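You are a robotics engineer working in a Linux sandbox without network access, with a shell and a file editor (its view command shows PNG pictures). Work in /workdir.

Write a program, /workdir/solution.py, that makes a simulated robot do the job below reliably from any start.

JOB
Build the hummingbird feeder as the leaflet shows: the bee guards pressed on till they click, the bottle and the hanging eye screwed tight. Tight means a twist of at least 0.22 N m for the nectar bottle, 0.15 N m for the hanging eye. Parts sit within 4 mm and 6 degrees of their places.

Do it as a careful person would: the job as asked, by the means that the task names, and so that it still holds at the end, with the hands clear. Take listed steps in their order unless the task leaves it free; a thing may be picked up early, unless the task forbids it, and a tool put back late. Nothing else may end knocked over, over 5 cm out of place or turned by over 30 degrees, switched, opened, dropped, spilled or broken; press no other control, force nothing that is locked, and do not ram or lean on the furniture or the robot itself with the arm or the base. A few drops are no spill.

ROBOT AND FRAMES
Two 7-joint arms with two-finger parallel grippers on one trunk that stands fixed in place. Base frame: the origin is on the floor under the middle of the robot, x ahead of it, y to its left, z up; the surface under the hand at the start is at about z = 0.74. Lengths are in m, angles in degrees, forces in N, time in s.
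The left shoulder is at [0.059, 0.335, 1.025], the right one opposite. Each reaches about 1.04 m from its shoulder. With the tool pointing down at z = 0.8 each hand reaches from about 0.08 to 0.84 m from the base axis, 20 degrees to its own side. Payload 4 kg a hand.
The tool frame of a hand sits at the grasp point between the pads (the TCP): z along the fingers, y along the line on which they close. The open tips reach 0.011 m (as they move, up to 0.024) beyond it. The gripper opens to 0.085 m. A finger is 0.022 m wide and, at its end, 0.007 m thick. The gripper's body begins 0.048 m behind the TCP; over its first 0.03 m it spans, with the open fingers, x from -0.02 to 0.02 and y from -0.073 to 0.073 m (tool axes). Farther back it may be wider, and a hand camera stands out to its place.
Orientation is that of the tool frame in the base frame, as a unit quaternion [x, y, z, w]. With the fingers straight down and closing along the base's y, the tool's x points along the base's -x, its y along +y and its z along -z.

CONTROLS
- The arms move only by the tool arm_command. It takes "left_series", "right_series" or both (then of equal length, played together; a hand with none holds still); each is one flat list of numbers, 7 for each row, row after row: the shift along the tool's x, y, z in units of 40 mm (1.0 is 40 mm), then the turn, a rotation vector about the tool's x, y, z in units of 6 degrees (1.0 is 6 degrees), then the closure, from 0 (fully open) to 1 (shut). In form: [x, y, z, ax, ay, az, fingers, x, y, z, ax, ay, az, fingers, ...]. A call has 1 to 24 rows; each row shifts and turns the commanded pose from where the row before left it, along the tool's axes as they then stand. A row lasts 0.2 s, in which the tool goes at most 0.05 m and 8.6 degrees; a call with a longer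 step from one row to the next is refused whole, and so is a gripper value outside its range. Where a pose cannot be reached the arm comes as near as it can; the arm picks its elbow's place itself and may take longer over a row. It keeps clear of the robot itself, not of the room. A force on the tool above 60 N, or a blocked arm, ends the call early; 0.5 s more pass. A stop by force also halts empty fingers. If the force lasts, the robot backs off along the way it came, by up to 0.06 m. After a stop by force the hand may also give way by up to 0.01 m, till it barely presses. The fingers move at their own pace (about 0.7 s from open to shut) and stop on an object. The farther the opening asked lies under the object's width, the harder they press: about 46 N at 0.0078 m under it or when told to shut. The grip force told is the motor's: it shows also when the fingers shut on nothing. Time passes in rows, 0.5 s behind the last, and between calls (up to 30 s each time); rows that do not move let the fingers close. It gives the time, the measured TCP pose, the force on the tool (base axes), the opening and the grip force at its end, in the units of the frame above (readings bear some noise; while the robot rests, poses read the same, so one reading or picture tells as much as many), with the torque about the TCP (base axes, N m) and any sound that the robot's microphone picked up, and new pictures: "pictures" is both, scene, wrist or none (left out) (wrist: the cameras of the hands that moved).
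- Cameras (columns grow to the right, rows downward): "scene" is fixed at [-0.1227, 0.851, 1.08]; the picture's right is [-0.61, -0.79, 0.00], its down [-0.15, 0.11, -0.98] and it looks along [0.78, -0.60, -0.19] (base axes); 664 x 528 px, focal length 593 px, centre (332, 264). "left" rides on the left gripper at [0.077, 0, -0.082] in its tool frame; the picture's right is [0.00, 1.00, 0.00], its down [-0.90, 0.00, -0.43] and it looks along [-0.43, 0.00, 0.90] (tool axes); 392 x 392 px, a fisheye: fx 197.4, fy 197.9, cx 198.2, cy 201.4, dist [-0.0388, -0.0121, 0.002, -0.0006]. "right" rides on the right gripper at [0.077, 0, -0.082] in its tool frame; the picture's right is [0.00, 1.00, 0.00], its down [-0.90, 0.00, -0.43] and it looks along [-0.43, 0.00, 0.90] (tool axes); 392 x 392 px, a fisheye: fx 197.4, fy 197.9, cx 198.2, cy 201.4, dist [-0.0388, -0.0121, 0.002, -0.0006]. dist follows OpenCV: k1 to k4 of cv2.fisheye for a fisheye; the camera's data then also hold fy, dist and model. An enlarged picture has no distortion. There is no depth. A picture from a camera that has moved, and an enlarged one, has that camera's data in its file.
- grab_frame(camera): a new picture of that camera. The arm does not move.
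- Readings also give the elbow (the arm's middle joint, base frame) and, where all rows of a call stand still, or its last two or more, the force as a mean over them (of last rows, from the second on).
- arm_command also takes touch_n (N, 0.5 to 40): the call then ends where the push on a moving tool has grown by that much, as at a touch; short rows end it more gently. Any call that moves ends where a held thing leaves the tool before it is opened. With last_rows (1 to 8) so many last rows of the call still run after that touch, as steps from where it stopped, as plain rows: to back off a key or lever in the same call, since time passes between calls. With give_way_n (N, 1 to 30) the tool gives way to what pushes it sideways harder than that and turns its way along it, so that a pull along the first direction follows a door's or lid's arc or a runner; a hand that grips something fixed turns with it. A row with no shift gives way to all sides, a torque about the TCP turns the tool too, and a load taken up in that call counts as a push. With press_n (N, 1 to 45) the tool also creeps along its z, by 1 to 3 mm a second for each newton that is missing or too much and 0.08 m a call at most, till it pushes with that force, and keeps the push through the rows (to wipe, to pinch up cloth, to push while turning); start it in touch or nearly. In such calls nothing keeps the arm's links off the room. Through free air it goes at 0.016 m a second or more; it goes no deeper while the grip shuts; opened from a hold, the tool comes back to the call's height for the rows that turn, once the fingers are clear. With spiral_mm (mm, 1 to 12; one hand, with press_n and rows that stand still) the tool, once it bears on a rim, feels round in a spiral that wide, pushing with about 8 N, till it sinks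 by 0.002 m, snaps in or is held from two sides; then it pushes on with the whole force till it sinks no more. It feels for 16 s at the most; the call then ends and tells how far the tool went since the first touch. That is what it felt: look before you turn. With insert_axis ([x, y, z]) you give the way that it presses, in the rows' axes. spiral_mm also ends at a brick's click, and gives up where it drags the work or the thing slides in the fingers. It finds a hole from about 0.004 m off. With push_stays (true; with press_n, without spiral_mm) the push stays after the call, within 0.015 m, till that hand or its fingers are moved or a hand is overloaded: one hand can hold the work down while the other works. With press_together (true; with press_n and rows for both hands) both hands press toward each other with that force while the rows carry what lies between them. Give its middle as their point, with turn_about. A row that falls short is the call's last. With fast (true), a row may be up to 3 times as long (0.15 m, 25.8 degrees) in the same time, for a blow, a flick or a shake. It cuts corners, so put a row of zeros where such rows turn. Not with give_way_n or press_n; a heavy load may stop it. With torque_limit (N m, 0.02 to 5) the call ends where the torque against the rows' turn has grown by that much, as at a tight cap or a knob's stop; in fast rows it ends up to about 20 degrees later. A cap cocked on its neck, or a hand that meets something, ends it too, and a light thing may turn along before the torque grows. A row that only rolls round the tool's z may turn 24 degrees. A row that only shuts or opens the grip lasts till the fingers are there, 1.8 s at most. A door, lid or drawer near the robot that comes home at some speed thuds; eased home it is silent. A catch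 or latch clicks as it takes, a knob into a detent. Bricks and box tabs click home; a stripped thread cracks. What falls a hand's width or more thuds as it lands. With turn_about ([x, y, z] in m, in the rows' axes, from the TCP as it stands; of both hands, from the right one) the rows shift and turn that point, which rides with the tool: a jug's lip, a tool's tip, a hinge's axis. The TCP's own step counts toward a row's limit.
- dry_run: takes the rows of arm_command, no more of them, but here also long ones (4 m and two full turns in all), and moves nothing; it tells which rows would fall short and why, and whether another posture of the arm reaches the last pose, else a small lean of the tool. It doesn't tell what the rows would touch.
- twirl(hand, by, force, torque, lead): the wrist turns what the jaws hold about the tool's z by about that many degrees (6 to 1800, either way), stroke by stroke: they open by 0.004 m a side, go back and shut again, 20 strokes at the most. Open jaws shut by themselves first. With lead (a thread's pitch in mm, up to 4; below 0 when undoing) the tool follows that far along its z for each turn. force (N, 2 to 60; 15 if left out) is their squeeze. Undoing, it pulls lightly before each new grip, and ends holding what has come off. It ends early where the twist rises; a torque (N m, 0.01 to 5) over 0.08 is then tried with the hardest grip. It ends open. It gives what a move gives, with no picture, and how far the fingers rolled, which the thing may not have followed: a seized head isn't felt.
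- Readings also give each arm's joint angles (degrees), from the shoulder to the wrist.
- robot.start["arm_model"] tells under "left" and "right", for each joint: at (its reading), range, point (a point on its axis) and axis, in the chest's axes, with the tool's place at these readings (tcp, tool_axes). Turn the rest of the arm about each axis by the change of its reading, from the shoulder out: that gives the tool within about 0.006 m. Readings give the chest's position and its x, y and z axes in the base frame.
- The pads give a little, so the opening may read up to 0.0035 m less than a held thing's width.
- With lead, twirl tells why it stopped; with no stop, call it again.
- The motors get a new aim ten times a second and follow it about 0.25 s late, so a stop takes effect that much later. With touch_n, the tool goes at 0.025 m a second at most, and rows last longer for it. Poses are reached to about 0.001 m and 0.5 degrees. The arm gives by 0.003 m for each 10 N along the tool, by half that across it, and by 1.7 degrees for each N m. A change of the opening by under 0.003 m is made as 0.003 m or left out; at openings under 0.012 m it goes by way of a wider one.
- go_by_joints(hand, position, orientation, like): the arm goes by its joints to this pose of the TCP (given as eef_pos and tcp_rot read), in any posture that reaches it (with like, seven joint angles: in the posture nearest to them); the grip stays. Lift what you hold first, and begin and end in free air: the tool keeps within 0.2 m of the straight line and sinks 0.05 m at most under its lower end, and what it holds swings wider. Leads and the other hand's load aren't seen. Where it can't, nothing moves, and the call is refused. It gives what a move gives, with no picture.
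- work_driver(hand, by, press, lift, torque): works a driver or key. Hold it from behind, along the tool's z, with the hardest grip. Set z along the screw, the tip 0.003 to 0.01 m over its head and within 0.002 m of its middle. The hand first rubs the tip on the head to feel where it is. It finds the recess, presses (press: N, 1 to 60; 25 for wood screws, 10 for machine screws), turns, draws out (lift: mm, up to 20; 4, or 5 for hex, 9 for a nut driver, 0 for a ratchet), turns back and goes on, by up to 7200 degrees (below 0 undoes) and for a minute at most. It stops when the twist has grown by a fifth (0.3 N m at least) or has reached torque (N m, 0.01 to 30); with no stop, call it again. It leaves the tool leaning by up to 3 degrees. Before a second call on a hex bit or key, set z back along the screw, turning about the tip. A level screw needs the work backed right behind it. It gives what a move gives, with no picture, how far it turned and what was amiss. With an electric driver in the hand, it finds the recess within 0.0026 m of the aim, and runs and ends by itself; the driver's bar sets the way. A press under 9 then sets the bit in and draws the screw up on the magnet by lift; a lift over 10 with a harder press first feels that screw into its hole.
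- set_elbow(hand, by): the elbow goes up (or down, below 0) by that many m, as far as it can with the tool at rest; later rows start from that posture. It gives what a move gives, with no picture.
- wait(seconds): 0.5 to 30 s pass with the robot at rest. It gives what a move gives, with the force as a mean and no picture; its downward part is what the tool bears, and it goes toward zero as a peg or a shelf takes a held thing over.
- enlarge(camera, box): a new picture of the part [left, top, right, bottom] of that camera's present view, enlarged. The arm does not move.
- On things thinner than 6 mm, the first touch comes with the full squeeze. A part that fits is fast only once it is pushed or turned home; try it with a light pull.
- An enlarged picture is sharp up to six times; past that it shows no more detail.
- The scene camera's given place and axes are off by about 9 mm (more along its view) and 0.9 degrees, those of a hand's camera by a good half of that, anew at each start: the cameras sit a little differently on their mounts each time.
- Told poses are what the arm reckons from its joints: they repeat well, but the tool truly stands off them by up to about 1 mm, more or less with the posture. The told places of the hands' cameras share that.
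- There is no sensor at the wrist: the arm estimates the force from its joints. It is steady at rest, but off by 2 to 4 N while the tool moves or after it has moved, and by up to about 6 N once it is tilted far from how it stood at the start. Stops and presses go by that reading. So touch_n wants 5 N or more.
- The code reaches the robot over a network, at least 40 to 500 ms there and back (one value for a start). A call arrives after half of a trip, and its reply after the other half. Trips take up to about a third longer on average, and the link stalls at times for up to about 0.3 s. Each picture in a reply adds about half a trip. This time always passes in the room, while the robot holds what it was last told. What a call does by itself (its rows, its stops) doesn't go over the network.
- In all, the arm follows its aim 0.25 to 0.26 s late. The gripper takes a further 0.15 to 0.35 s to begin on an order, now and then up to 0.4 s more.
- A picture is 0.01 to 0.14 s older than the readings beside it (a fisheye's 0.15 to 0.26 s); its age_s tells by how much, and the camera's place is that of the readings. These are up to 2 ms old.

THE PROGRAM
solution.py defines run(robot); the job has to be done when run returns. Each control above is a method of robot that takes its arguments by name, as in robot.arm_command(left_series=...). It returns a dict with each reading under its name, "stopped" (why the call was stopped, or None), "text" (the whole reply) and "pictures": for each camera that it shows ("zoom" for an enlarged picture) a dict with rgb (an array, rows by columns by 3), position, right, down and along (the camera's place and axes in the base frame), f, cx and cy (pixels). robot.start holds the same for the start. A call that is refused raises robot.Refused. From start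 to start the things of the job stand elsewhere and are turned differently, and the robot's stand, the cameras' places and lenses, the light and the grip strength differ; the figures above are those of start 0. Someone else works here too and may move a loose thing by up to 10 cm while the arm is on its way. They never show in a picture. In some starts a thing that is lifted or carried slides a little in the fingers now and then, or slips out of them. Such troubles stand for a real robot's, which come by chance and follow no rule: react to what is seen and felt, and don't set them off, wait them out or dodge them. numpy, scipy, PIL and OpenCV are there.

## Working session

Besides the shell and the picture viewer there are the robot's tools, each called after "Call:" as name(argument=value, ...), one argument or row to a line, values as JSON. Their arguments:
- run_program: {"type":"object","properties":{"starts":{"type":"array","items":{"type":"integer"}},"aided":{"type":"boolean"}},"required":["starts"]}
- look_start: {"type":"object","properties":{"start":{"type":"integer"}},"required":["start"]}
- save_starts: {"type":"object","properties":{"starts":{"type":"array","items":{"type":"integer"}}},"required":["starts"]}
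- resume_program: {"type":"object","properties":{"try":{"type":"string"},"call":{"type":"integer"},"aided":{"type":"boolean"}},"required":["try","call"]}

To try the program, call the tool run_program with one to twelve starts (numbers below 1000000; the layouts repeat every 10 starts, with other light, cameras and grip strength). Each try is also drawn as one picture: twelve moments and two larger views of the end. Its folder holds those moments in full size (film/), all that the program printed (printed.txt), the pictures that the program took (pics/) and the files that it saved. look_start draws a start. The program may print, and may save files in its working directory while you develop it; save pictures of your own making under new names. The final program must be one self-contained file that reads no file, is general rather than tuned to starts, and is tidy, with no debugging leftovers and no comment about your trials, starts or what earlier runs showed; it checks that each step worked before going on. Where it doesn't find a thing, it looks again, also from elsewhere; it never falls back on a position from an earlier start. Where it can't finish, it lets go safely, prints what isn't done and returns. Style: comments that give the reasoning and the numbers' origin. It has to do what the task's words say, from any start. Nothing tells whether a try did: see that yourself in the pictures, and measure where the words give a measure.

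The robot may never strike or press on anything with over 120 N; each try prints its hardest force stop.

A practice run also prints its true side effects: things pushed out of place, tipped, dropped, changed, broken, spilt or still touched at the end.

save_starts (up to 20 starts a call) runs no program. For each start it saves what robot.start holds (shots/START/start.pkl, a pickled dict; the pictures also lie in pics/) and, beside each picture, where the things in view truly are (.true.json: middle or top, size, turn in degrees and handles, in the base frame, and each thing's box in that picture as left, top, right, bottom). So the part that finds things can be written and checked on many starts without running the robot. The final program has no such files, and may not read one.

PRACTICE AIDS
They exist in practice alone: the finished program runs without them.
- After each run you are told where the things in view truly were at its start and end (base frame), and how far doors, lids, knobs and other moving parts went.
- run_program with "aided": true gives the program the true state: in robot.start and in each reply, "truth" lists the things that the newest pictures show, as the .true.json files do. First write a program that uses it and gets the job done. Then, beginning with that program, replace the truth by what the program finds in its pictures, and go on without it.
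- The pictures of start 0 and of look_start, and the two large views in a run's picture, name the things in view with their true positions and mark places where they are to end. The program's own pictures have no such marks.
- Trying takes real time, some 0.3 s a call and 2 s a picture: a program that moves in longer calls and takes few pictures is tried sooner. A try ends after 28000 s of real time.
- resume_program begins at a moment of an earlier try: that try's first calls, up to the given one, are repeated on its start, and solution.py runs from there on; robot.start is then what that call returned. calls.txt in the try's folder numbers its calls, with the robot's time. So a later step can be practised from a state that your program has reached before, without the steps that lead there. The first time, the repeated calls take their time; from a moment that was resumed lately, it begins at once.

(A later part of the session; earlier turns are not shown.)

Call:
run_program(
  starts=[0,10,20,30],
  aided=true,
)

```text
start 0: the program ran to its end; ended at 250 s after 48 calls; force stops 0; side effects: none; picture: runs/007_start0/film.png
truly, at the start (base frame, m): feeder base middle [0.72, 0.257, 0.767], turned 91.0 degrees; perch ring middle [0.74, 0.492, 0.747], turned -136.0 degrees; gasket middle [0.534, 0.274, 0.743], turned 100.0 degrees; feeder flower middle [0.585, 0.01, 0.747], turned 26.0 degrees; feeder flower middle [0.715, -0.046, 0.747], turned 58.0 degrees; feeder flower middle [0.66, -0.252, 0.747], turned 138.0 degrees; feeder flower middle [0.551, -0.096, 0.747], turned 89.0 degrees; feeder flower middle [0.691, -0.178, 0.747], turned -15.0 degrees; ant moat middle [0.706, 0.077, 0.75], turned -106.0 degrees; bee guard middle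 [0.521, -0.144, 0.747], turned -50.0 degrees; bee guard middle [0.51, 0.224, 0.747], turned 60.0 degrees; bee guard middle [0.817, -0.051, 0.747], turned 140.0 degrees; bee guard middle [0.763, -0.11, 0.747], turned 180.0 degrees; bee guard middle [0.497, 0.055, 0.747], turned -147.0 degrees; nectar bottle middle [0.58, 0.196, 0.769], turned -86.0 degrees; hanging eye middle [0.636, -0.054, 0.748], turned -54.0 degrees
truly, at the end (base frame, m): feeder base middle [0.726, 0.262, 0.767], turned -86.0 degrees; perch ring middle [0.74, 0.492, 0.747], turned -136.0 degrees; gasket middle [0.532, 0.275, 0.743], turned 101.0 degrees; feeder flower middle [0.585, 0.01, 0.747], turned 26.0 degrees; feeder flower middle [0.715, -0.046, 0.747], turned 58.0 degrees; feeder flower middle [0.66, -0.252, 0.747], turned 138.0 degrees; feeder flower middle [0.551, -0.096, 0.747], turned 89.0 degrees; feeder flower middle [0.691, -0.178, 0.747], turned -15.0 degrees; ant moat middle [0.706, 0.077, 0.75], turned -106.0 degrees; bee guard middle [0.521, -0.144, 0.747], turned -50.0 degrees; bee guard middle [0.51, 0.224, 0.747], turned 60.0 degrees; bee guard middle [0.817, -0.051, 0.747], turned 140.0 degrees; bee guard middle [0.763, -0.11, 0.747], turned 180.0 degrees; bee guard middle [0.497, 0.055, 0.747], turned -147.0 degrees; nectar bottle middle [0.726, 0.262, 0.849], turned 98.0 degrees; hanging eye middle [0.636, -0.054, 0.748], turned -54.0 degrees

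start 10: the program ran to its end; ended at 213 s after 105 calls; force stops 0; side effects: hf bottle is still touched; picture: runs/007_start10/film.png
truly, at the start (base frame, m): feeder base middle [0.72, 0.257, 0.767], turned 91.0 degrees; perch ring middle [0.74, 0.492, 0.747], turned -136.0 degrees; gasket middle [0.534, 0.274, 0.743], turned 100.0 degrees; feeder flower middle [0.585, 0.01, 0.747], turned 26.0 degrees; feeder flower middle [0.715, -0.046, 0.747], turned 58.0 degrees; feeder flower middle [0.66, -0.252, 0.747], turned 138.0 degrees; feeder flower middle [0.551, -0.096, 0.747], turned 89.0 degrees; feeder flower middle [0.691, -0.178, 0.747], turned -15.0 degrees; ant moat middle [0.706, 0.077, 0.75], turned -106.0 degrees; bee guard middle [0.521, -0.144, 0.747], turned -50.0 degrees; bee guard middle [0.511, 0.224, 0.747], turned 60.0 degrees; bee guard middle [0.817, -0.052, 0.747], turned 140.0 degrees; bee guard middle [0.763, -0.11, 0.747], turned 180.0 degrees; bee guard middle [0.497, 0.055, 0.747], turned -147.0 degrees; nectar bottle middle [0.58, 0.196, 0.769], turned -86.0 degrees; hanging eye middle [0.636, -0.055, 0.748], turned -54.0 degrees
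truly, at the end (base frame, m): feeder base middle [0.72, 0.26, 0.767], turned 98.0 degrees; perch ring middle [0.74, 0.492, 0.747], turned -136.0 degrees; gasket middle [0.534, 0.273, 0.743], turned 104.0 degrees; feeder flower middle [0.585, 0.01, 0.747], turned 26.0 degrees; feeder flower middle [0.715, -0.046, 0.747], turned 58.0 degrees; feeder flower middle [0.66, -0.252, 0.747], turned 138.0 degrees; feeder flower middle [0.551, -0.096, 0.747], turned 89.0 degrees; feeder flower middle [0.691, -0.178, 0.747], turned -15.0 degrees; ant moat middle [0.706, 0.077, 0.75], turned -106.0 degrees; bee guard middle [0.521, -0.144, 0.747], turned -50.0 degrees; bee guard middle [0.511, 0.224, 0.747], turned 60.0 degrees; bee guard middle [0.817, -0.052, 0.747], turned 140.0 degrees; bee guard middle [0.763, -0.11, 0.747], turned 180.0 degrees; bee guard middle [0.497, 0.055, 0.747], turned -147.0 degrees; nectar bottle middle [0.72, 0.26, 0.852], turned 23.0 degrees; hanging eye middle [0.636, -0.055, 0.748], turned -54.0 degrees

start 20: the program ran to its end; ended at 46 s after 22 calls; force stops 0; side effects: none; picture: runs/007_start20/film.png
truly, at the start (base frame, m): feeder base middle [0.72, 0.257, 0.767], turned 91.0 degrees; perch ring middle [0.74, 0.492, 0.747], turned -136.0 degrees; gasket middle [0.534, 0.274, 0.743], turned 100.0 degrees; feeder flower middle [0.585, 0.01, 0.747], turned 26.0 degrees; feeder flower middle [0.715, -0.046, 0.747], turned 58.0 degrees; feeder flower middle [0.66, -0.252, 0.747], turned 138.0 degrees; feeder flower middle [0.551, -0.096, 0.747], turned 89.0 degrees; feeder flower middle [0.691, -0.178, 0.747], turned -15.0 degrees; ant moat middle [0.706, 0.077, 0.75], turned -106.0 degrees; bee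 guard middle [0.521, -0.144, 0.747], turned -50.0 degrees; bee guard middle [0.511, 0.224, 0.747], turned 60.0 degrees; bee guard middle [0.817, -0.052, 0.747], turned 140.0 degrees; bee guard middle [0.763, -0.11, 0.747], turned 180.0 degrees; bee guard middle [0.497, 0.055, 0.747], turned -147.0 degrees; nectar bottle middle [0.58, 0.196, 0.769], turned -86.0 degrees; hanging eye middle [0.636, -0.055, 0.748], turned -54.0 degrees
truly, at the end (base frame, m): feeder base middle [0.72, 0.257, 0.767], turned 91.0 degrees; perch ring middle [0.74, 0.492, 0.747], turned -136.0 degrees; gasket middle [0.534, 0.274, 0.743], turned 100.0 degrees; feeder flower middle [0.585, 0.01, 0.747], turned 26.0 degrees; feeder flower middle [0.715, -0.046, 0.747], turned 58.0 degrees; feeder flower middle [0.66, -0.252, 0.747], turned 138.0 degrees; feeder flower middle [0.551, -0.096, 0.747], turned 89.0 degrees; feeder flower middle [0.691, -0.178, 0.747], turned -15.0 degrees; ant moat middle [0.706, 0.077, 0.75], turned -106.0 degrees; bee guard middle [0.521, -0.144, 0.747], turned -50.0 degrees; bee guard middle [0.511, 0.224, 0.747], turned 60.0 degrees; bee guard middle [0.817, -0.052, 0.747], turned 140.0 degrees; bee guard middle [0.763, -0.11, 0.747], turned 180.0 degrees; bee guard middle [0.497, 0.055, 0.747], turned -147.0 degrees; nectar bottle middle [0.584, 0.176, 0.769], turned 15.0 degrees; hanging eye middle [0.56, 0.4, 0.763], turned -178.0 degrees

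start 30: the program ran to its end; ended at 46 s after 22 calls; force stops 0; side effects: none; picture: runs/007_start30/film.png
truly, at the start (base frame, m): feeder base middle [0.72, 0.257, 0.767], turned 91.0 degrees; perch ring middle [0.74, 0.492, 0.747], turned -136.0 degrees; gasket middle [0.534, 0.274, 0.743], turned 100.0 degrees; feeder flower middle [0.585, 0.01, 0.747], turned 26.0 degrees; feeder flower middle [0.715, -0.046, 0.747], turned 58.0 degrees; feeder flower middle [0.66, -0.252, 0.747], turned 138.0 degrees; feeder flower middle [0.551, -0.096, 0.747], turned 89.0 degrees; feeder flower middle [0.691, -0.178, 0.747], turned -15.0 degrees; ant moat middle [0.706, 0.077, 0.75], turned -106.0 degrees; bee guard middle [0.521, -0.144, 0.747], turned -50.0 degrees; bee guard middle [0.511, 0.224, 0.747], turned 60.0 degrees; bee guard middle [0.817, -0.052, 0.747], turned 140.0 degrees; bee guard middle [0.763, -0.11, 0.747], turned 180.0 degrees; bee guard middle [0.497, 0.055, 0.747], turned -147.0 degrees; nectar bottle middle [0.58, 0.196, 0.769], turned -86.0 degrees; hanging eye middle [0.636, -0.055, 0.748], turned -54.0 degrees
truly, at the end (base frame, m): feeder base middle [0.72, 0.257, 0.767], turned 91.0 degrees; perch ring middle [0.74, 0.492, 0.747], turned -136.0 degrees; gasket middle [0.534, 0.274, 0.743], turned 100.0 degrees; feeder flower middle [0.585, 0.01, 0.747], turned 26.0 degrees; feeder flower middle [0.715, -0.046, 0.747], turned 58.0 degrees; feeder flower middle [0.66, -0.252, 0.747], turned 138.0 degrees; feeder flower middle [0.551, -0.096, 0.747], turned 89.0 degrees; feeder flower middle [0.691, -0.178, 0.747], turned -15.0 degrees; ant moat middle [0.706, 0.077, 0.75], turned -106.0 degrees; bee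 guard middle [0.521, -0.144, 0.747], turned -50.0 degrees; bee guard middle [0.511, 0.224, 0.747], turned 60.0 degrees; bee guard middle [0.817, -0.052, 0.747], turned 140.0 degrees; bee guard middle [0.763, -0.11, 0.747], turned 180.0 degrees; bee guard middle [0.497, 0.055, 0.747], turned -147.0 degrees; nectar bottle middle [0.58, 0.196, 0.769], turned -86.0 degrees; hanging eye middle [0.56, 0.4, 0.763], turned 23.0 degrees
```

```bash
cd /workdir; for d in $(ls -d runs/* | tail -4); do echo == $d; cut -c1-420 $d/log.txt | sed -n '/hover gasket\|var [23]/,$p' | sed 's/ e=[^F]*F=/ F=/' | grep -v 'TRUE feeder base .0.72, 0.257, 0.767. 91'; done
```

```text
== runs/007_start0
[32.5] hover gasket l p=[0.5349,0.2744,0.8136] F=[-1.5,-0.4,0.9] T=[0.0,-0.19,0.0] w=0.0549 gf=0.0 q7=-2.3  
    model [ 0.49  0.   43.09 -7.32] true [10.0, 38.8, 5.3, 98.0, -5.0, 43.6, -2.3]
[34.3] down l p=[0.5344,0.2737,0.7637] F=[-0.6,1.9,2.7] T=[-0.16,-0.13,0.08] w=0.0549 gf=0.0 q7=-1.9  
[35.6] grip l p=[0.5352,0.2744,0.7637] F=[-1.2,2.0,2.1] T=[-0.19,-0.26,0.0] w=0.0369 gf=0.6 q7=-1.8  
   TRUE gasket [0.534, 0.274, 0.743] 100.0 0 [0.74, 0.746]
[37.0] lift l p=[0.5342,0.2742,0.7942] F=[-0.6,-0.1,-0.1] T=[0.11,-0.2,-0.1] w=0.0369 gf=0.1 q7=-2.2  
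[39.4] over l p=[0.7213,0.2579,0.8237] F=[-1.7,-0.5,1.0] T=[0.09,-0.28,-0.06] w=0.0369 gf=0.1 q7=-3.7  
    model [ 0.67  0.   71.94 -6.73] true [8.1, 60.7, 5.8, 47.4, -5.4, 72.3, -3.7]
   TRUE gasket [0.532, 0.275, 0.743] 101.0 0 [0.74, 0.746]
[41.7] lower l p=[0.7209,0.2577,0.7934] F=[0.3,-0.3,0.2] T=[0.09,-0.09,0.13] w=0.0369 gf=0.0 q7=-3.6  
   TRUE gasket [0.532, 0.275, 0.743] 101.0 0 [0.74, 0.746]
[43.4] grip l p=[0.7209,0.2583,0.7938] F=[0.5,0.0,0.2] T=[0.06,-0.08,0.13] w=0.0468 gf=0.0 q7=-3.6  
[44.4] up l p=[0.7209,0.2581,0.8545] F=[-0.6,-0.3,-0.2] T=[0.03,-0.27,0.03] w=0.0468 gf=0.0 q7=-3.9  
   TRUE gasket [0.532, 0.275, 0.743] 101.0 0 [0.74, 0.746]
[47.0]  l p=[0.6219,0.3003,0.9495] F=[-1.6,0.8,0.2] T=[-0.09,-0.32,-0.13] w=0.0468 gf=0.0 q7=-0.5  
    model [ 0.61  0.   72.49 -3.57] true [5.7, 38.7, 5.5, 68.8, -3.7, 72.9, -0.5]
[49.2] hover l p=[0.5802,0.3697,0.9122] F=[-1.0,-0.2,-0.8] T=[0.11,-0.3,0.1] w=0.0777 gf=0.0 q7=8.2  
    model [ 0.56  0.   62.29  3.85] true [-0.2, 35.4, 7.3, 82.4, -4.8, 62.7, 8.2]
[51.1] down l p=[0.58,0.3699,0.8422] F=[-2.4,-1.3,1.9] T=[0.21,-0.6,0.0] w=0.0777 gf=0.0 q7=8.8  
[54.0] grip l p=[0.5795,0.3702,0.8424] F=[-1.6,-1.6,2.0] T=[0.23,-0.5,0.0] w=0.0579 gf=46.1 q7=8.9  
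   TRUE nectar bottle [0.578, 0.37, 0.813] -90.0 0 [0.74, 0.885]
[56.6] over l p=[0.7229,0.2577,0.9015] F=[-1.4,0.4,0.4] T=[-0.02,-0.3,0.13] w=0.0579 gf=45.6 q7=-3.8  
    model [ 0.69  0.   82.56 -6.72] true [8.1, 57.5, 6.8, 39.8, -5.9, 83.0, -3.8]
   TRUE nectar bottle [0.722, 0.258, 0.87] -90.0 0 [0.798, 0.943]
[59.2] lower l p=[0.7226,0.2576,0.8846] F=[-1.7,1.5,2.6] T=[-0.14,-0.39,0.01] w=0.0579 gf=46.1 q7=-3.8 stopped in row 8 (left hand): the force on the tool changed by as much as was asked; the commanded pose now lies on the row's line, as far along as the tool got ["stopped in row 8 (left hand): the force on the tool changed by as much as was asked; the commanded pose now lies on the row'
   TRUE feeder base [0.722, 0.258, 0.767] 91.0 0 [0.74, 0.794]
   TRUE nectar bottle [0.722, 0.258, 0.855] -90.0 0 [0.782, 0.927]
[125.1] twirl l p=[0.7221,0.2605,0.8798] F=[-1.4,-0.4,0.4] T=[-0.02,-0.37,-0.12] w=0.0717 gf=0.1 q7=155.3  ['fingers rolled: 890.0', 'strokes: 6']
   TRUE feeder base [0.723, 0.261, 0.767] -100.0 0 [0.74, 0.794]
   TRUE nectar bottle [0.723, 0.261, 0.849] 99.0 0 [0.776, 0.921]
[187.4] twirl l p=[0.7247,0.2624,0.8805] F=[0.1,1.3,1.5] T=[-0.14,-0.14,-0.03] w=0.0717 gf=0.0 q7=155.7  ['fingers rolled: 720.0', 'strokes: 5']
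   TRUE feeder base [0.724, 0.262, 0.767] -93.0 0 [0.74, 0.794]
   TRUE nectar bottle [0.724, 0.262, 0.849] 98.0 0 [0.776, 0.921]
[249.4] twirl l p=[0.7246,0.2614,0.8816] F=[-1.8,-1.9,0.6] T=[0.36,-0.45,-0.02] w=0.0717 gf=0.0 q7=155.9  ['fingers rolled: 720.0', 'strokes: 5']
   TRUE feeder base [0.726, 0.262, 0.767] -86.0 0 [0.74, 0.794]
   TRUE nectar bottle [0.726, 0.262, 0.849] 98.0 0 [0.776, 0.921]
== runs/007_start10
[31.7] hover gasket l p=[0.5337,0.2735,0.8144] F=[-0.7,-0.5,0.2] T=[0.0,-0.08,0.12] w=0.0548 gf=0.1 q7=-2.0  
    model [ 0.49  0.   43.09 -7.32] true [10.2, 38.7, 5.6, 98.3, -5.3, 43.5, -2.0]
[33.3] down l p=[0.5334,0.2737,0.7637] F=[-0.3,-1.8,1.2] T=[0.24,-0.18,0.23] w=0.0548 gf=0.1 q7=-1.4  
[34.7] grip l p=[0.5333,0.2737,0.7639] F=[-0.6,-2.1,1.2] T=[0.22,-0.23,0.29] w=0.034 gf=1.6 q7=-1.4  
   TRUE gasket [0.534, 0.274, 0.743] 101.0 0 [0.74, 0.746]
[36.1] lift l p=[0.5332,0.274,0.794] F=[0.2,-1.2,1.1] T=[0.1,-0.19,-0.03] w=0.0336 gf=0.1 q7=-1.8  
[38.4] over l p=[0.7201,0.2569,0.8249] F=[0.4,-1.5,0.6] T=[0.23,0.01,0.06] w=0.0336 gf=0.1 q7=-3.6  
    model [ 0.67  0.   71.94 -6.73] true [8.3, 60.5, 6.1, 47.6, -5.6, 72.3, -3.6]
   TRUE gasket [0.534, 0.273, 0.743] 104.0 0 [0.74, 0.746]
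[40.5] lower l p=[0.7202,0.2573,0.7946] F=[0.8,-1.5,2.9] T=[0.17,0.09,0.16] w=0.0336 gf=0.0 q7=-3.4  
   TRUE gasket [0.534, 0.273, 0.743] 104.0 0 [0.74, 0.746]
[42.1] grip l p=[0.72,0.2574,0.7945] F=[0.9,-1.5,2.9] T=[0.18,0.08,0.15] w=0.0468 gf=0.1 q7=-3.4  
[43.1] up l p=[0.7192,0.2569,0.8546] F=[-0.2,-0.5,-0.3] T=[0.05,-0.05,0.07] w=0.0468 gf=0.1 q7=-3.8  
   TRUE gasket [0.534, 0.273, 0.743] 104.0 0 [0.74, 0.746]
[45.6]  l p=[0.6199,0.2996,0.9501] F=[1.4,-1.6,2.5] T=[0.27,0.22,0.03] w=0.0468 gf=0.0 q7=-0.3  
    model [ 0.61  0.   72.49 -3.57] true [5.9, 38.4, 5.8, 69.2, -3.9, 72.8, -0.3]
[49.9] hover l p=[0.5803,0.3689,0.9123] F=[-0.7,-0.9,1.6] T=[0.07,-0.04,-0.04] w=0.0776 gf=0.0 q7=-96.5  
    model [   0.56    0.     62.4  -116.16] true [16.3, 38.3, 36.0, 83.4, -23.7, 65.9, -96.5]
[52.4] down l p=[0.5806,0.3699,0.8433] F=[0.7,-0.9,0.5] T=[0.07,-0.06,0.02] w=0.0776 gf=0.2 q7=-93.6  
[54.3] grip l p=[0.5806,0.3697,0.8436] F=[0.9,-1.1,0.5] T=[0.12,-0.06,0.04] w=0.0576 gf=46.3 q7=-93.6  
   TRUE nectar bottle [0.581, 0.371, 0.813] -90.0 0 [0.74, 0.885]
[57.5] over l p=[0.7187,0.2571,0.9011] F=[0.3,-1.7,0.5] T=[0.16,-0.01,-0.1] w=0.0576 gf=46.4 q7=-114.6  
    model [   0.69    0.     82.12 -126.83] true [16.4, 58.2, 33.1, 42.7, -27.9, 84.5, -114.6]
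   TRUE nectar bottle [0.719, 0.258, 0.871] -90.0 0 [0.798, 0.943]
[60.1] lower l p=[0.7184,0.2556,0.8855] F=[-0.2,-1.0,2.7] T=[0.14,-0.14,0.24] w=0.0576 gf=45.6 q7=-114.3 stopped in row 8 (left hand): the force on the tool changed by as much as was asked; the commanded pose now lies on the row's line, as far along as the tool got ["stopped in row 8 (left hand): the force on the tool changed by as much as was asked; the commanded pose now lies on the ro
   TRUE feeder base [0.718, 0.257, 0.767] 91.0 0 [0.74, 0.794]
   TRUE nectar bottle [0.718, 0.257, 0.854] -90.0 0 [0.782, 0.927]
   T [0.24, 0.24] [-0.4 -0.9  2.3]
[69.7] screw l p=[0.7199,0.2557,0.8833] F=[0.9,-2.4,7.2] T=[0.19,0.07,-0.05] w=0.0576 gf=46.5 q7=108.7  
   T [-0.01, -0.03] [ 0.9 -2.4  7.2]
   TRUE feeder base [0.72, 0.255, 0.767] 88.0 0 [0.74, 0.794]
   TRUE nectar bottle [0.72, 0.255, 0.853] 30.0 0 [0.78, 0.925]
[74.2] grip l p=[0.7199,0.2558,0.8832] F=[-0.9,-1.0,0.7] T=[0.18,-0.16,-0.06] w=0.0684 gf=0.0 q7=108.7  
[78.8] back l p=[0.7189,0.256,0.8772] F=[-0.4,-1.7,2.0] T=[0.27,-0.15,-0.04] w=0.0684 gf=0.1 q7=-109.2  
[80.6] grip l p=[0.7186,0.2561,0.8774] F=[0.1,-0.6,2.9] T=[0.18,-0.03,0.02] w=0.0572 gf=46.3 q7=-109.1  
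   T [-0.01, 0.0] [ 0.2 -0.6  3. ]
[90.9] screw l p=[0.7178,0.2531,0.8753] F=[-2.1,-1.9,10.8] T=[0.04,0.16,0.13] w=0.0572 gf=46.3 q7=113.3  
   T [0.16, 0.15] [-2.  -2.1 11. ]
   TRUE feeder base [0.719, 0.255, 0.767] 86.0 0 [0.74, 0.794]
   TRUE nectar bottle [0.719, 0.255, 0.851] 176.0 0 [0.778, 0.923]
[95.4] grip l p=[0.7178,0.2531,0.8753] F=[0.8,0.5,3.1] T=[-0.06,0.12,0.1] w=0.068 gf=0.1 q7=113.2  
[100.0] back l p=[0.7198,0.2553,0.877] F=[-1.3,-1.3,7.8] T=[0.13,-0.14,0.08] w=0.068 gf=0.1 q7=-107.2  
[101.8] grip l p=[0.7199,0.2554,0.8773] F=[-2.0,-0.9,9.0] T=[0.09,0.04,-0.01] w=0.058 gf=45.7 q7=-107.4  
   T [-0.01, -0.03] [-2.  -0.9  9.1]
[113.4] screw l p=[0.7198,0.2554,0.8753] F=[1.6,-2.0,9.1] T=[0.31,0.45,0.11] w=0.058 gf=46.7 q7=115.3  
   T [0.11, 0.1] [ 1.6 -2.   9.2]
   TRUE feeder base [0.72, 0.255, 0.767] 88.0 0 [0.74, 0.794]
   TRUE nectar bottle [0.72, 0.255, 0.851] 172.0 0 [0.778, 0.923]
[117.7] grip l p=[0.7199,0.2553,0.8752] F=[0.2,-1.2,0.9] T=[0.29,0.09,0.06] w=0.0676 gf=0.0 q7=115.3  
[122.4] back l p=[0.7206,0.2549,0.877] F=[0.7,-1.4,12.0] T=[0.08,0.08,0.02] w=0.0676 gf=0.0 q7=-105.2  
[124.3] grip l p=[0.7198,0.255,0.8773] F=[0.6,-1.6,13.2] T=[-0.06,-0.06,0.06] w=0.058 gf=47.0 q7=-105.4  
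   T [0.06, 0.04] [ 0.6 -1.6 13.2]
[133.4] screw l p=[0.7197,0.2558,0.8753] F=[0.7,-2.7,9.3] T=[0.53,0.22,0.08] w=0.058 gf=46.5 q7=118.6  
   T [0.09, 0.05] [ 0.6 -2.7  9.4]
   TRUE feeder base [0.72, 0.255, 0.767] 88.0 0 [0.74, 0.794]
   TRUE nectar bottle [0.72, 0.256, 0.851] 167.0 0 [0.778, 0.923]
[137.7] grip l p=[0.7196,0.2557,0.8753] F=[-1.1,-1.4,0.9] T=[0.28,-0.33,0.1] w=0.0676 gf=0.1 q7=118.4  
[142.4] back l p=[0.7206,0.2553,0.8772] F=[1.9,-0.8,9.4] T=[0.06,0.13,0.0] w=0.0676 gf=0.2 q7=-104.4  
[144.3] grip l p=[0.7205,0.2558,0.8774] F=[0.9,-1.3,10.7] T=[0.29,-0.23,-0.04] w=0.0576 gf=45.9 q7=-104.4  
   T [-0.03, -0.04] [ 0.8 -1.2 10.7]
[158.4] screw l p=[0.7195,0.255,0.8751] F=[0.0,-1.7,10.0] T=[0.16,0.09,0.17] w=0.0576 gf=46.1 q7=119.9  
   T [0.16, 0.18] [ 0.5 -1.8 10.6]
   TRUE feeder base [0.72, 0.254, 0.767] 88.0 0 [0.74, 0.794]
   TRUE nectar bottle [0.719, 0.254, 0.851] 163.0 0 [0.778, 0.923]
[163.0] grip l p=[0.7192,0.2553,0.875] F=[-1.4,-0.7,1.6] T=[0.13,-0.38,0.11] w=0.0676 gf=0.2 q7=119.8  
[167.7] back l p=[0.7211,0.2564,0.877] F=[0.8,0.6,12.7] T=[-0.01,-0.18,0.07] w=0.0676 gf=0.0 q7=-106.2  
[169.8] grip l p=[0.7211,0.2564,0.8772] F=[2.0,0.4,11.1] T=[0.18,-0.34,-0.04] w=0.0576 gf=46.2 q7=-106.1  
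   T [-0.04, -0.04] [ 2.   0.4 11.1]
[180.1] screw l p=[0.7207,0.2549,0.8757] F=[2.1,-2.9,11.5] T=[0.35,0.02,0.05] w=0.0576 gf=46.3 q7=117.4  
   T [0.05, 0.05] [ 2.1 -2.9 11.3]
   TRUE feeder base [0.721, 0.253, 0.768] 88.0 1 [0.74, 0.796]
   TRUE nectar bottle [0.72, 0.253, 0.851] 158.0 1 [0.778, 0.924]
[184.6] grip l p=[0.7202,0.2548,0.8753] F=[0.3,-0.5,1.5] T=[0.04,-0.02,0.0] w=0.0684 gf=0.1 q7=117.5  
[189.2] back l p=[0.7209,0.257,0.8768] F=[-0.1,-0.7,12.6] T=[0.24,-0.19,-0.06] w=0.0684 gf=0.0 q7=-107.5  
[190.9] grip l p=[0.7213,0.2575,0.877] F=[0.5,-0.3,12.6] T=[0.23,-0.35,-0.01] w=0.058 gf=46.6 q7=-107.7  
   T [-0.02, -0.03] [ 0.5 -0.3 12.6]
[201.3] screw l p=[0.7209,0.2551,0.8756] F=[2.3,-3.1,8.9] T=[0.24,0.23,0.11] w=0.058 gf=46.6 q7=115.4  
   T [0.13, 0.11] [ 2.2 -3.1  9. ]
   TRUE feeder base [0.721, 0.252, 0.768] 87.0 1 [0.74, 0.796]
   TRUE nectar bottle [0.72, 0.252, 0.851] 150.0 1 [0.778, 0.924]
[206.4] grip l p=[0.7209,0.2552,0.8754] F=[-1.7,-0.3,1.7] T=[0.11,-0.33,0.05] w=0.0676 gf=0.0 q7=115.5  
[211.1] back l p=[0.7212,0.256,0.8769] F=[2.2,-1.9,10.6] T=[0.44,-0.06,-0.03] w=0.0676 gf=0.1 q7=-105.5  
[213.0] grip l p=[0.7213,0.2564,0.8772] F=[0.7,1.4,10.8] T=[0.06,-0.09,0.02] w=0.0576 gf=46.4 q7=-105.4  
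== runs/007_start20
var 2 697.6
[10.3]  r p=[0.35,-0.4997,0.9983] F=[1.2,1.6,-0.3] T=[-0.34,0.33,0.07] w=0.0851 gf=0.0 q7=-151.6  
    model [4.4000e-01 6.0000e-02 6.4790e+01 1.5037e+02] true [-41.4, 7.6, -12.1, 107.9, 1.7, 64.7, -151.6]
[18.9] joints l p=[0.4997,0.2997,0.9803] F=[-1.0,0.0,-3.6] T=[0.0,-0.08,-0.01] w=0.0851 gf=0.1 q7=-4.2  
[22.6] look l p=[0.6354,-0.0552,0.8203] F=[-2.0,-0.2,-1.4] T=[0.05,-0.36,0.01] w=0.0506 gf=0.0 q7=-73.1  
    model [  0.69  10.14  71.67 -77.31] true [41.1, 62.9, 9.8, 44.1, 0.8, 70.3, -73.1]
[25.0] hover l p=[0.6226,-0.0649,0.7924] F=[-1.5,2.0,0.6] T=[-0.13,-0.02,-0.14] w=0.0506 gf=0.0 q7=-108.3  
    model [   0.66   60.79   73.57 -123.03] true [71.7, 76.1, 38.1, 56.2, 23.3, 59.6, -108.3]
[26.9] down l p=[0.6226,-0.0645,0.7619] F=[-0.9,1.3,0.3] T=[0.09,0.07,-0.01] w=0.0506 gf=0.1 q7=-110.0  
[28.2] grip l p=[0.6225,-0.0644,0.762] F=[-1.0,1.4,0.2] T=[0.1,0.05,-0.03] w=0.0384 gf=0.1 q7=-110.0  
[29.3] grip l p=[0.6225,-0.0644,0.762] F=[-1.0,1.4,0.1] T=[0.07,0.04,-0.03] w=0.0304 gf=19.3 q7=-110.0  
   TRUE hanging eye [0.637, -0.055, 0.748] -54.0 105 [0.73, 0.765]
stand 47.11590014998156 270
[39.5] upright l p=[0.56,0.3821,0.7839] F=[-1.2,2.2,-1.4] T=[0.01,0.07,-0.01] w=0.0304 gf=19.7 q7=38.8  
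    model [ 0.53 49.77 66.06 35.67] true [23.5, 57.5, 6.7, 88.6, 45.4, 62.2, 38.8]
   TRUE hanging eye [0.56, 0.401, 0.772] -178.0 1 [0.749, 0.795]
[42.4] lower l p=[0.561,0.3819,0.7746] F=[-0.7,1.5,-0.3] T=[0.04,-0.12,-0.09] w=0.0301 gf=19.1 q7=38.1 stopped in row 6 (left hand): the force on the tool changed by as much as was asked; the commanded pose now lies on the row's line, as far along as the tool got ["stopped in row 6 (left hand): the force on the tool changed by as much as was asked; the commanded pose now lies on the row'
   TRUE hanging eye [0.561, 0.401, 0.763] -178.0 0 [0.74, 0.785]
[43.9] grip l p=[0.5601,0.3812,0.7748] F=[-0.7,1.5,-0.4] T=[0.05,-0.01,-0.04] w=0.0499 gf=0.1 q7=38.0  
[45.4] back l p=[0.5598,0.344,0.8585] F=[-0.1,3.3,-2.3] T=[0.21,-0.05,-0.02] w=0.0499 gf=0.0 q7=43.8  
   TRUE hanging eye [0.56, 0.4, 0.763] -178.0 0 [0.74, 0.785]
== runs/007_start30
var 3 697.7
[10.4]  r p=[0.3502,-0.5002,0.9984] F=[-0.8,1.8,0.8] T=[-0.23,-0.11,-0.03] w=0.0853 gf=0.0 q7=-151.4  
    model [  0.44   0.    64.91 150.45] true [-40.5, 7.7, -11.1, 107.8, 1.5, 64.8, -151.4]
[19.2] joints l p=[0.4997,0.3,0.9801] F=[0.7,-1.4,0.8] T=[0.33,0.26,0.13] w=0.0853 gf=0.0 q7=-3.2  
[23.2] look l p=[0.6361,-0.056,0.8206] F=[-1.7,-1.3,0.1] T=[0.22,-0.08,0.11] w=0.0505 gf=0.1 q7=-72.7  
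    model [  0.69  10.14  71.67 -77.31] true [41.6, 63.1, 11.1, 43.7, -0.2, 70.7, -72.7]
[25.8] hover l p=[0.6243,-0.0636,0.7936] F=[-2.4,1.1,3.8] T=[-0.67,0.34,-0.09] w=0.0505 gf=0.1 q7=-105.0  
    model [   0.66   56.59   70.65 -119.66] true [69.1, 72.9, 34.9, 56.9, 22.1, 58.4, -105.0]
[27.8] down l p=[0.6247,-0.0631,0.7635] F=[-2.6,0.2,3.3] T=[-0.61,0.4,-0.06] w=0.0505 gf=0.0 q7=-106.7  
[29.2] grip l p=[0.624,-0.064,0.7637] F=[-1.3,0.0,3.6] T=[-0.62,0.55,-0.02] w=0.0383 gf=0.0 q7=-106.6  
[30.6] grip l p=[0.6246,-0.0632,0.7634] F=[-1.6,0.1,3.8] T=[-0.66,0.51,-0.03] w=0.0304 gf=17.2 q7=-106.6  
   TRUE hanging eye [0.637, -0.054, 0.748] -53.0 105 [0.73, 0.765]
stand 48.046052774411706 110
[39.8] upright l p=[0.5546,0.4184,0.7822] F=[-1.1,-1.0,0.9] T=[0.39,-0.02,0.57] w=0.0304 gf=17.4 q7=-77.8  
    model [  0.52 -56.27  66.28 -31.19] true [-67.8, 76.3, -56.6, 89.1, 5.8, 47.1, -77.8]
   TRUE hanging eye [0.561, 0.4, 0.77] 22.0 2 [0.747, 0.794]
[42.7] lower l p=[0.5535,0.4177,0.7732] F=[0.1,-1.1,0.6] T=[0.31,0.19,0.51] w=0.0299 gf=17.3 q7=-77.1 stopped in row 5 (left hand): the force on the tool changed by as much as was asked; the commanded pose now lies on the row's line, as far along as the tool got ["stopped in row 5 (left hand): the force on the tool changed by as much as was asked; the commanded pose now lies on the row's
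   TRUE hanging eye [0.56, 0.4, 0.763] 23.0 0 [0.74, 0.785]
[44.1] grip l p=[0.5536,0.4178,0.7734] F=[0.1,-1.1,0.7] T=[0.29,0.17,0.51] w=0.0499 gf=0.1 q7=-77.1  
[45.6] back l p=[0.5402,0.456,0.8543] F=[0.3,-1.3,-0.5] T=[0.2,0.14,0.4] w=0.0499 gf=0.1 q7=-79.3  
   TRUE hanging eye [0.56, 0.4, 0.763] 23.0 0 [0.74, 0.785]
```

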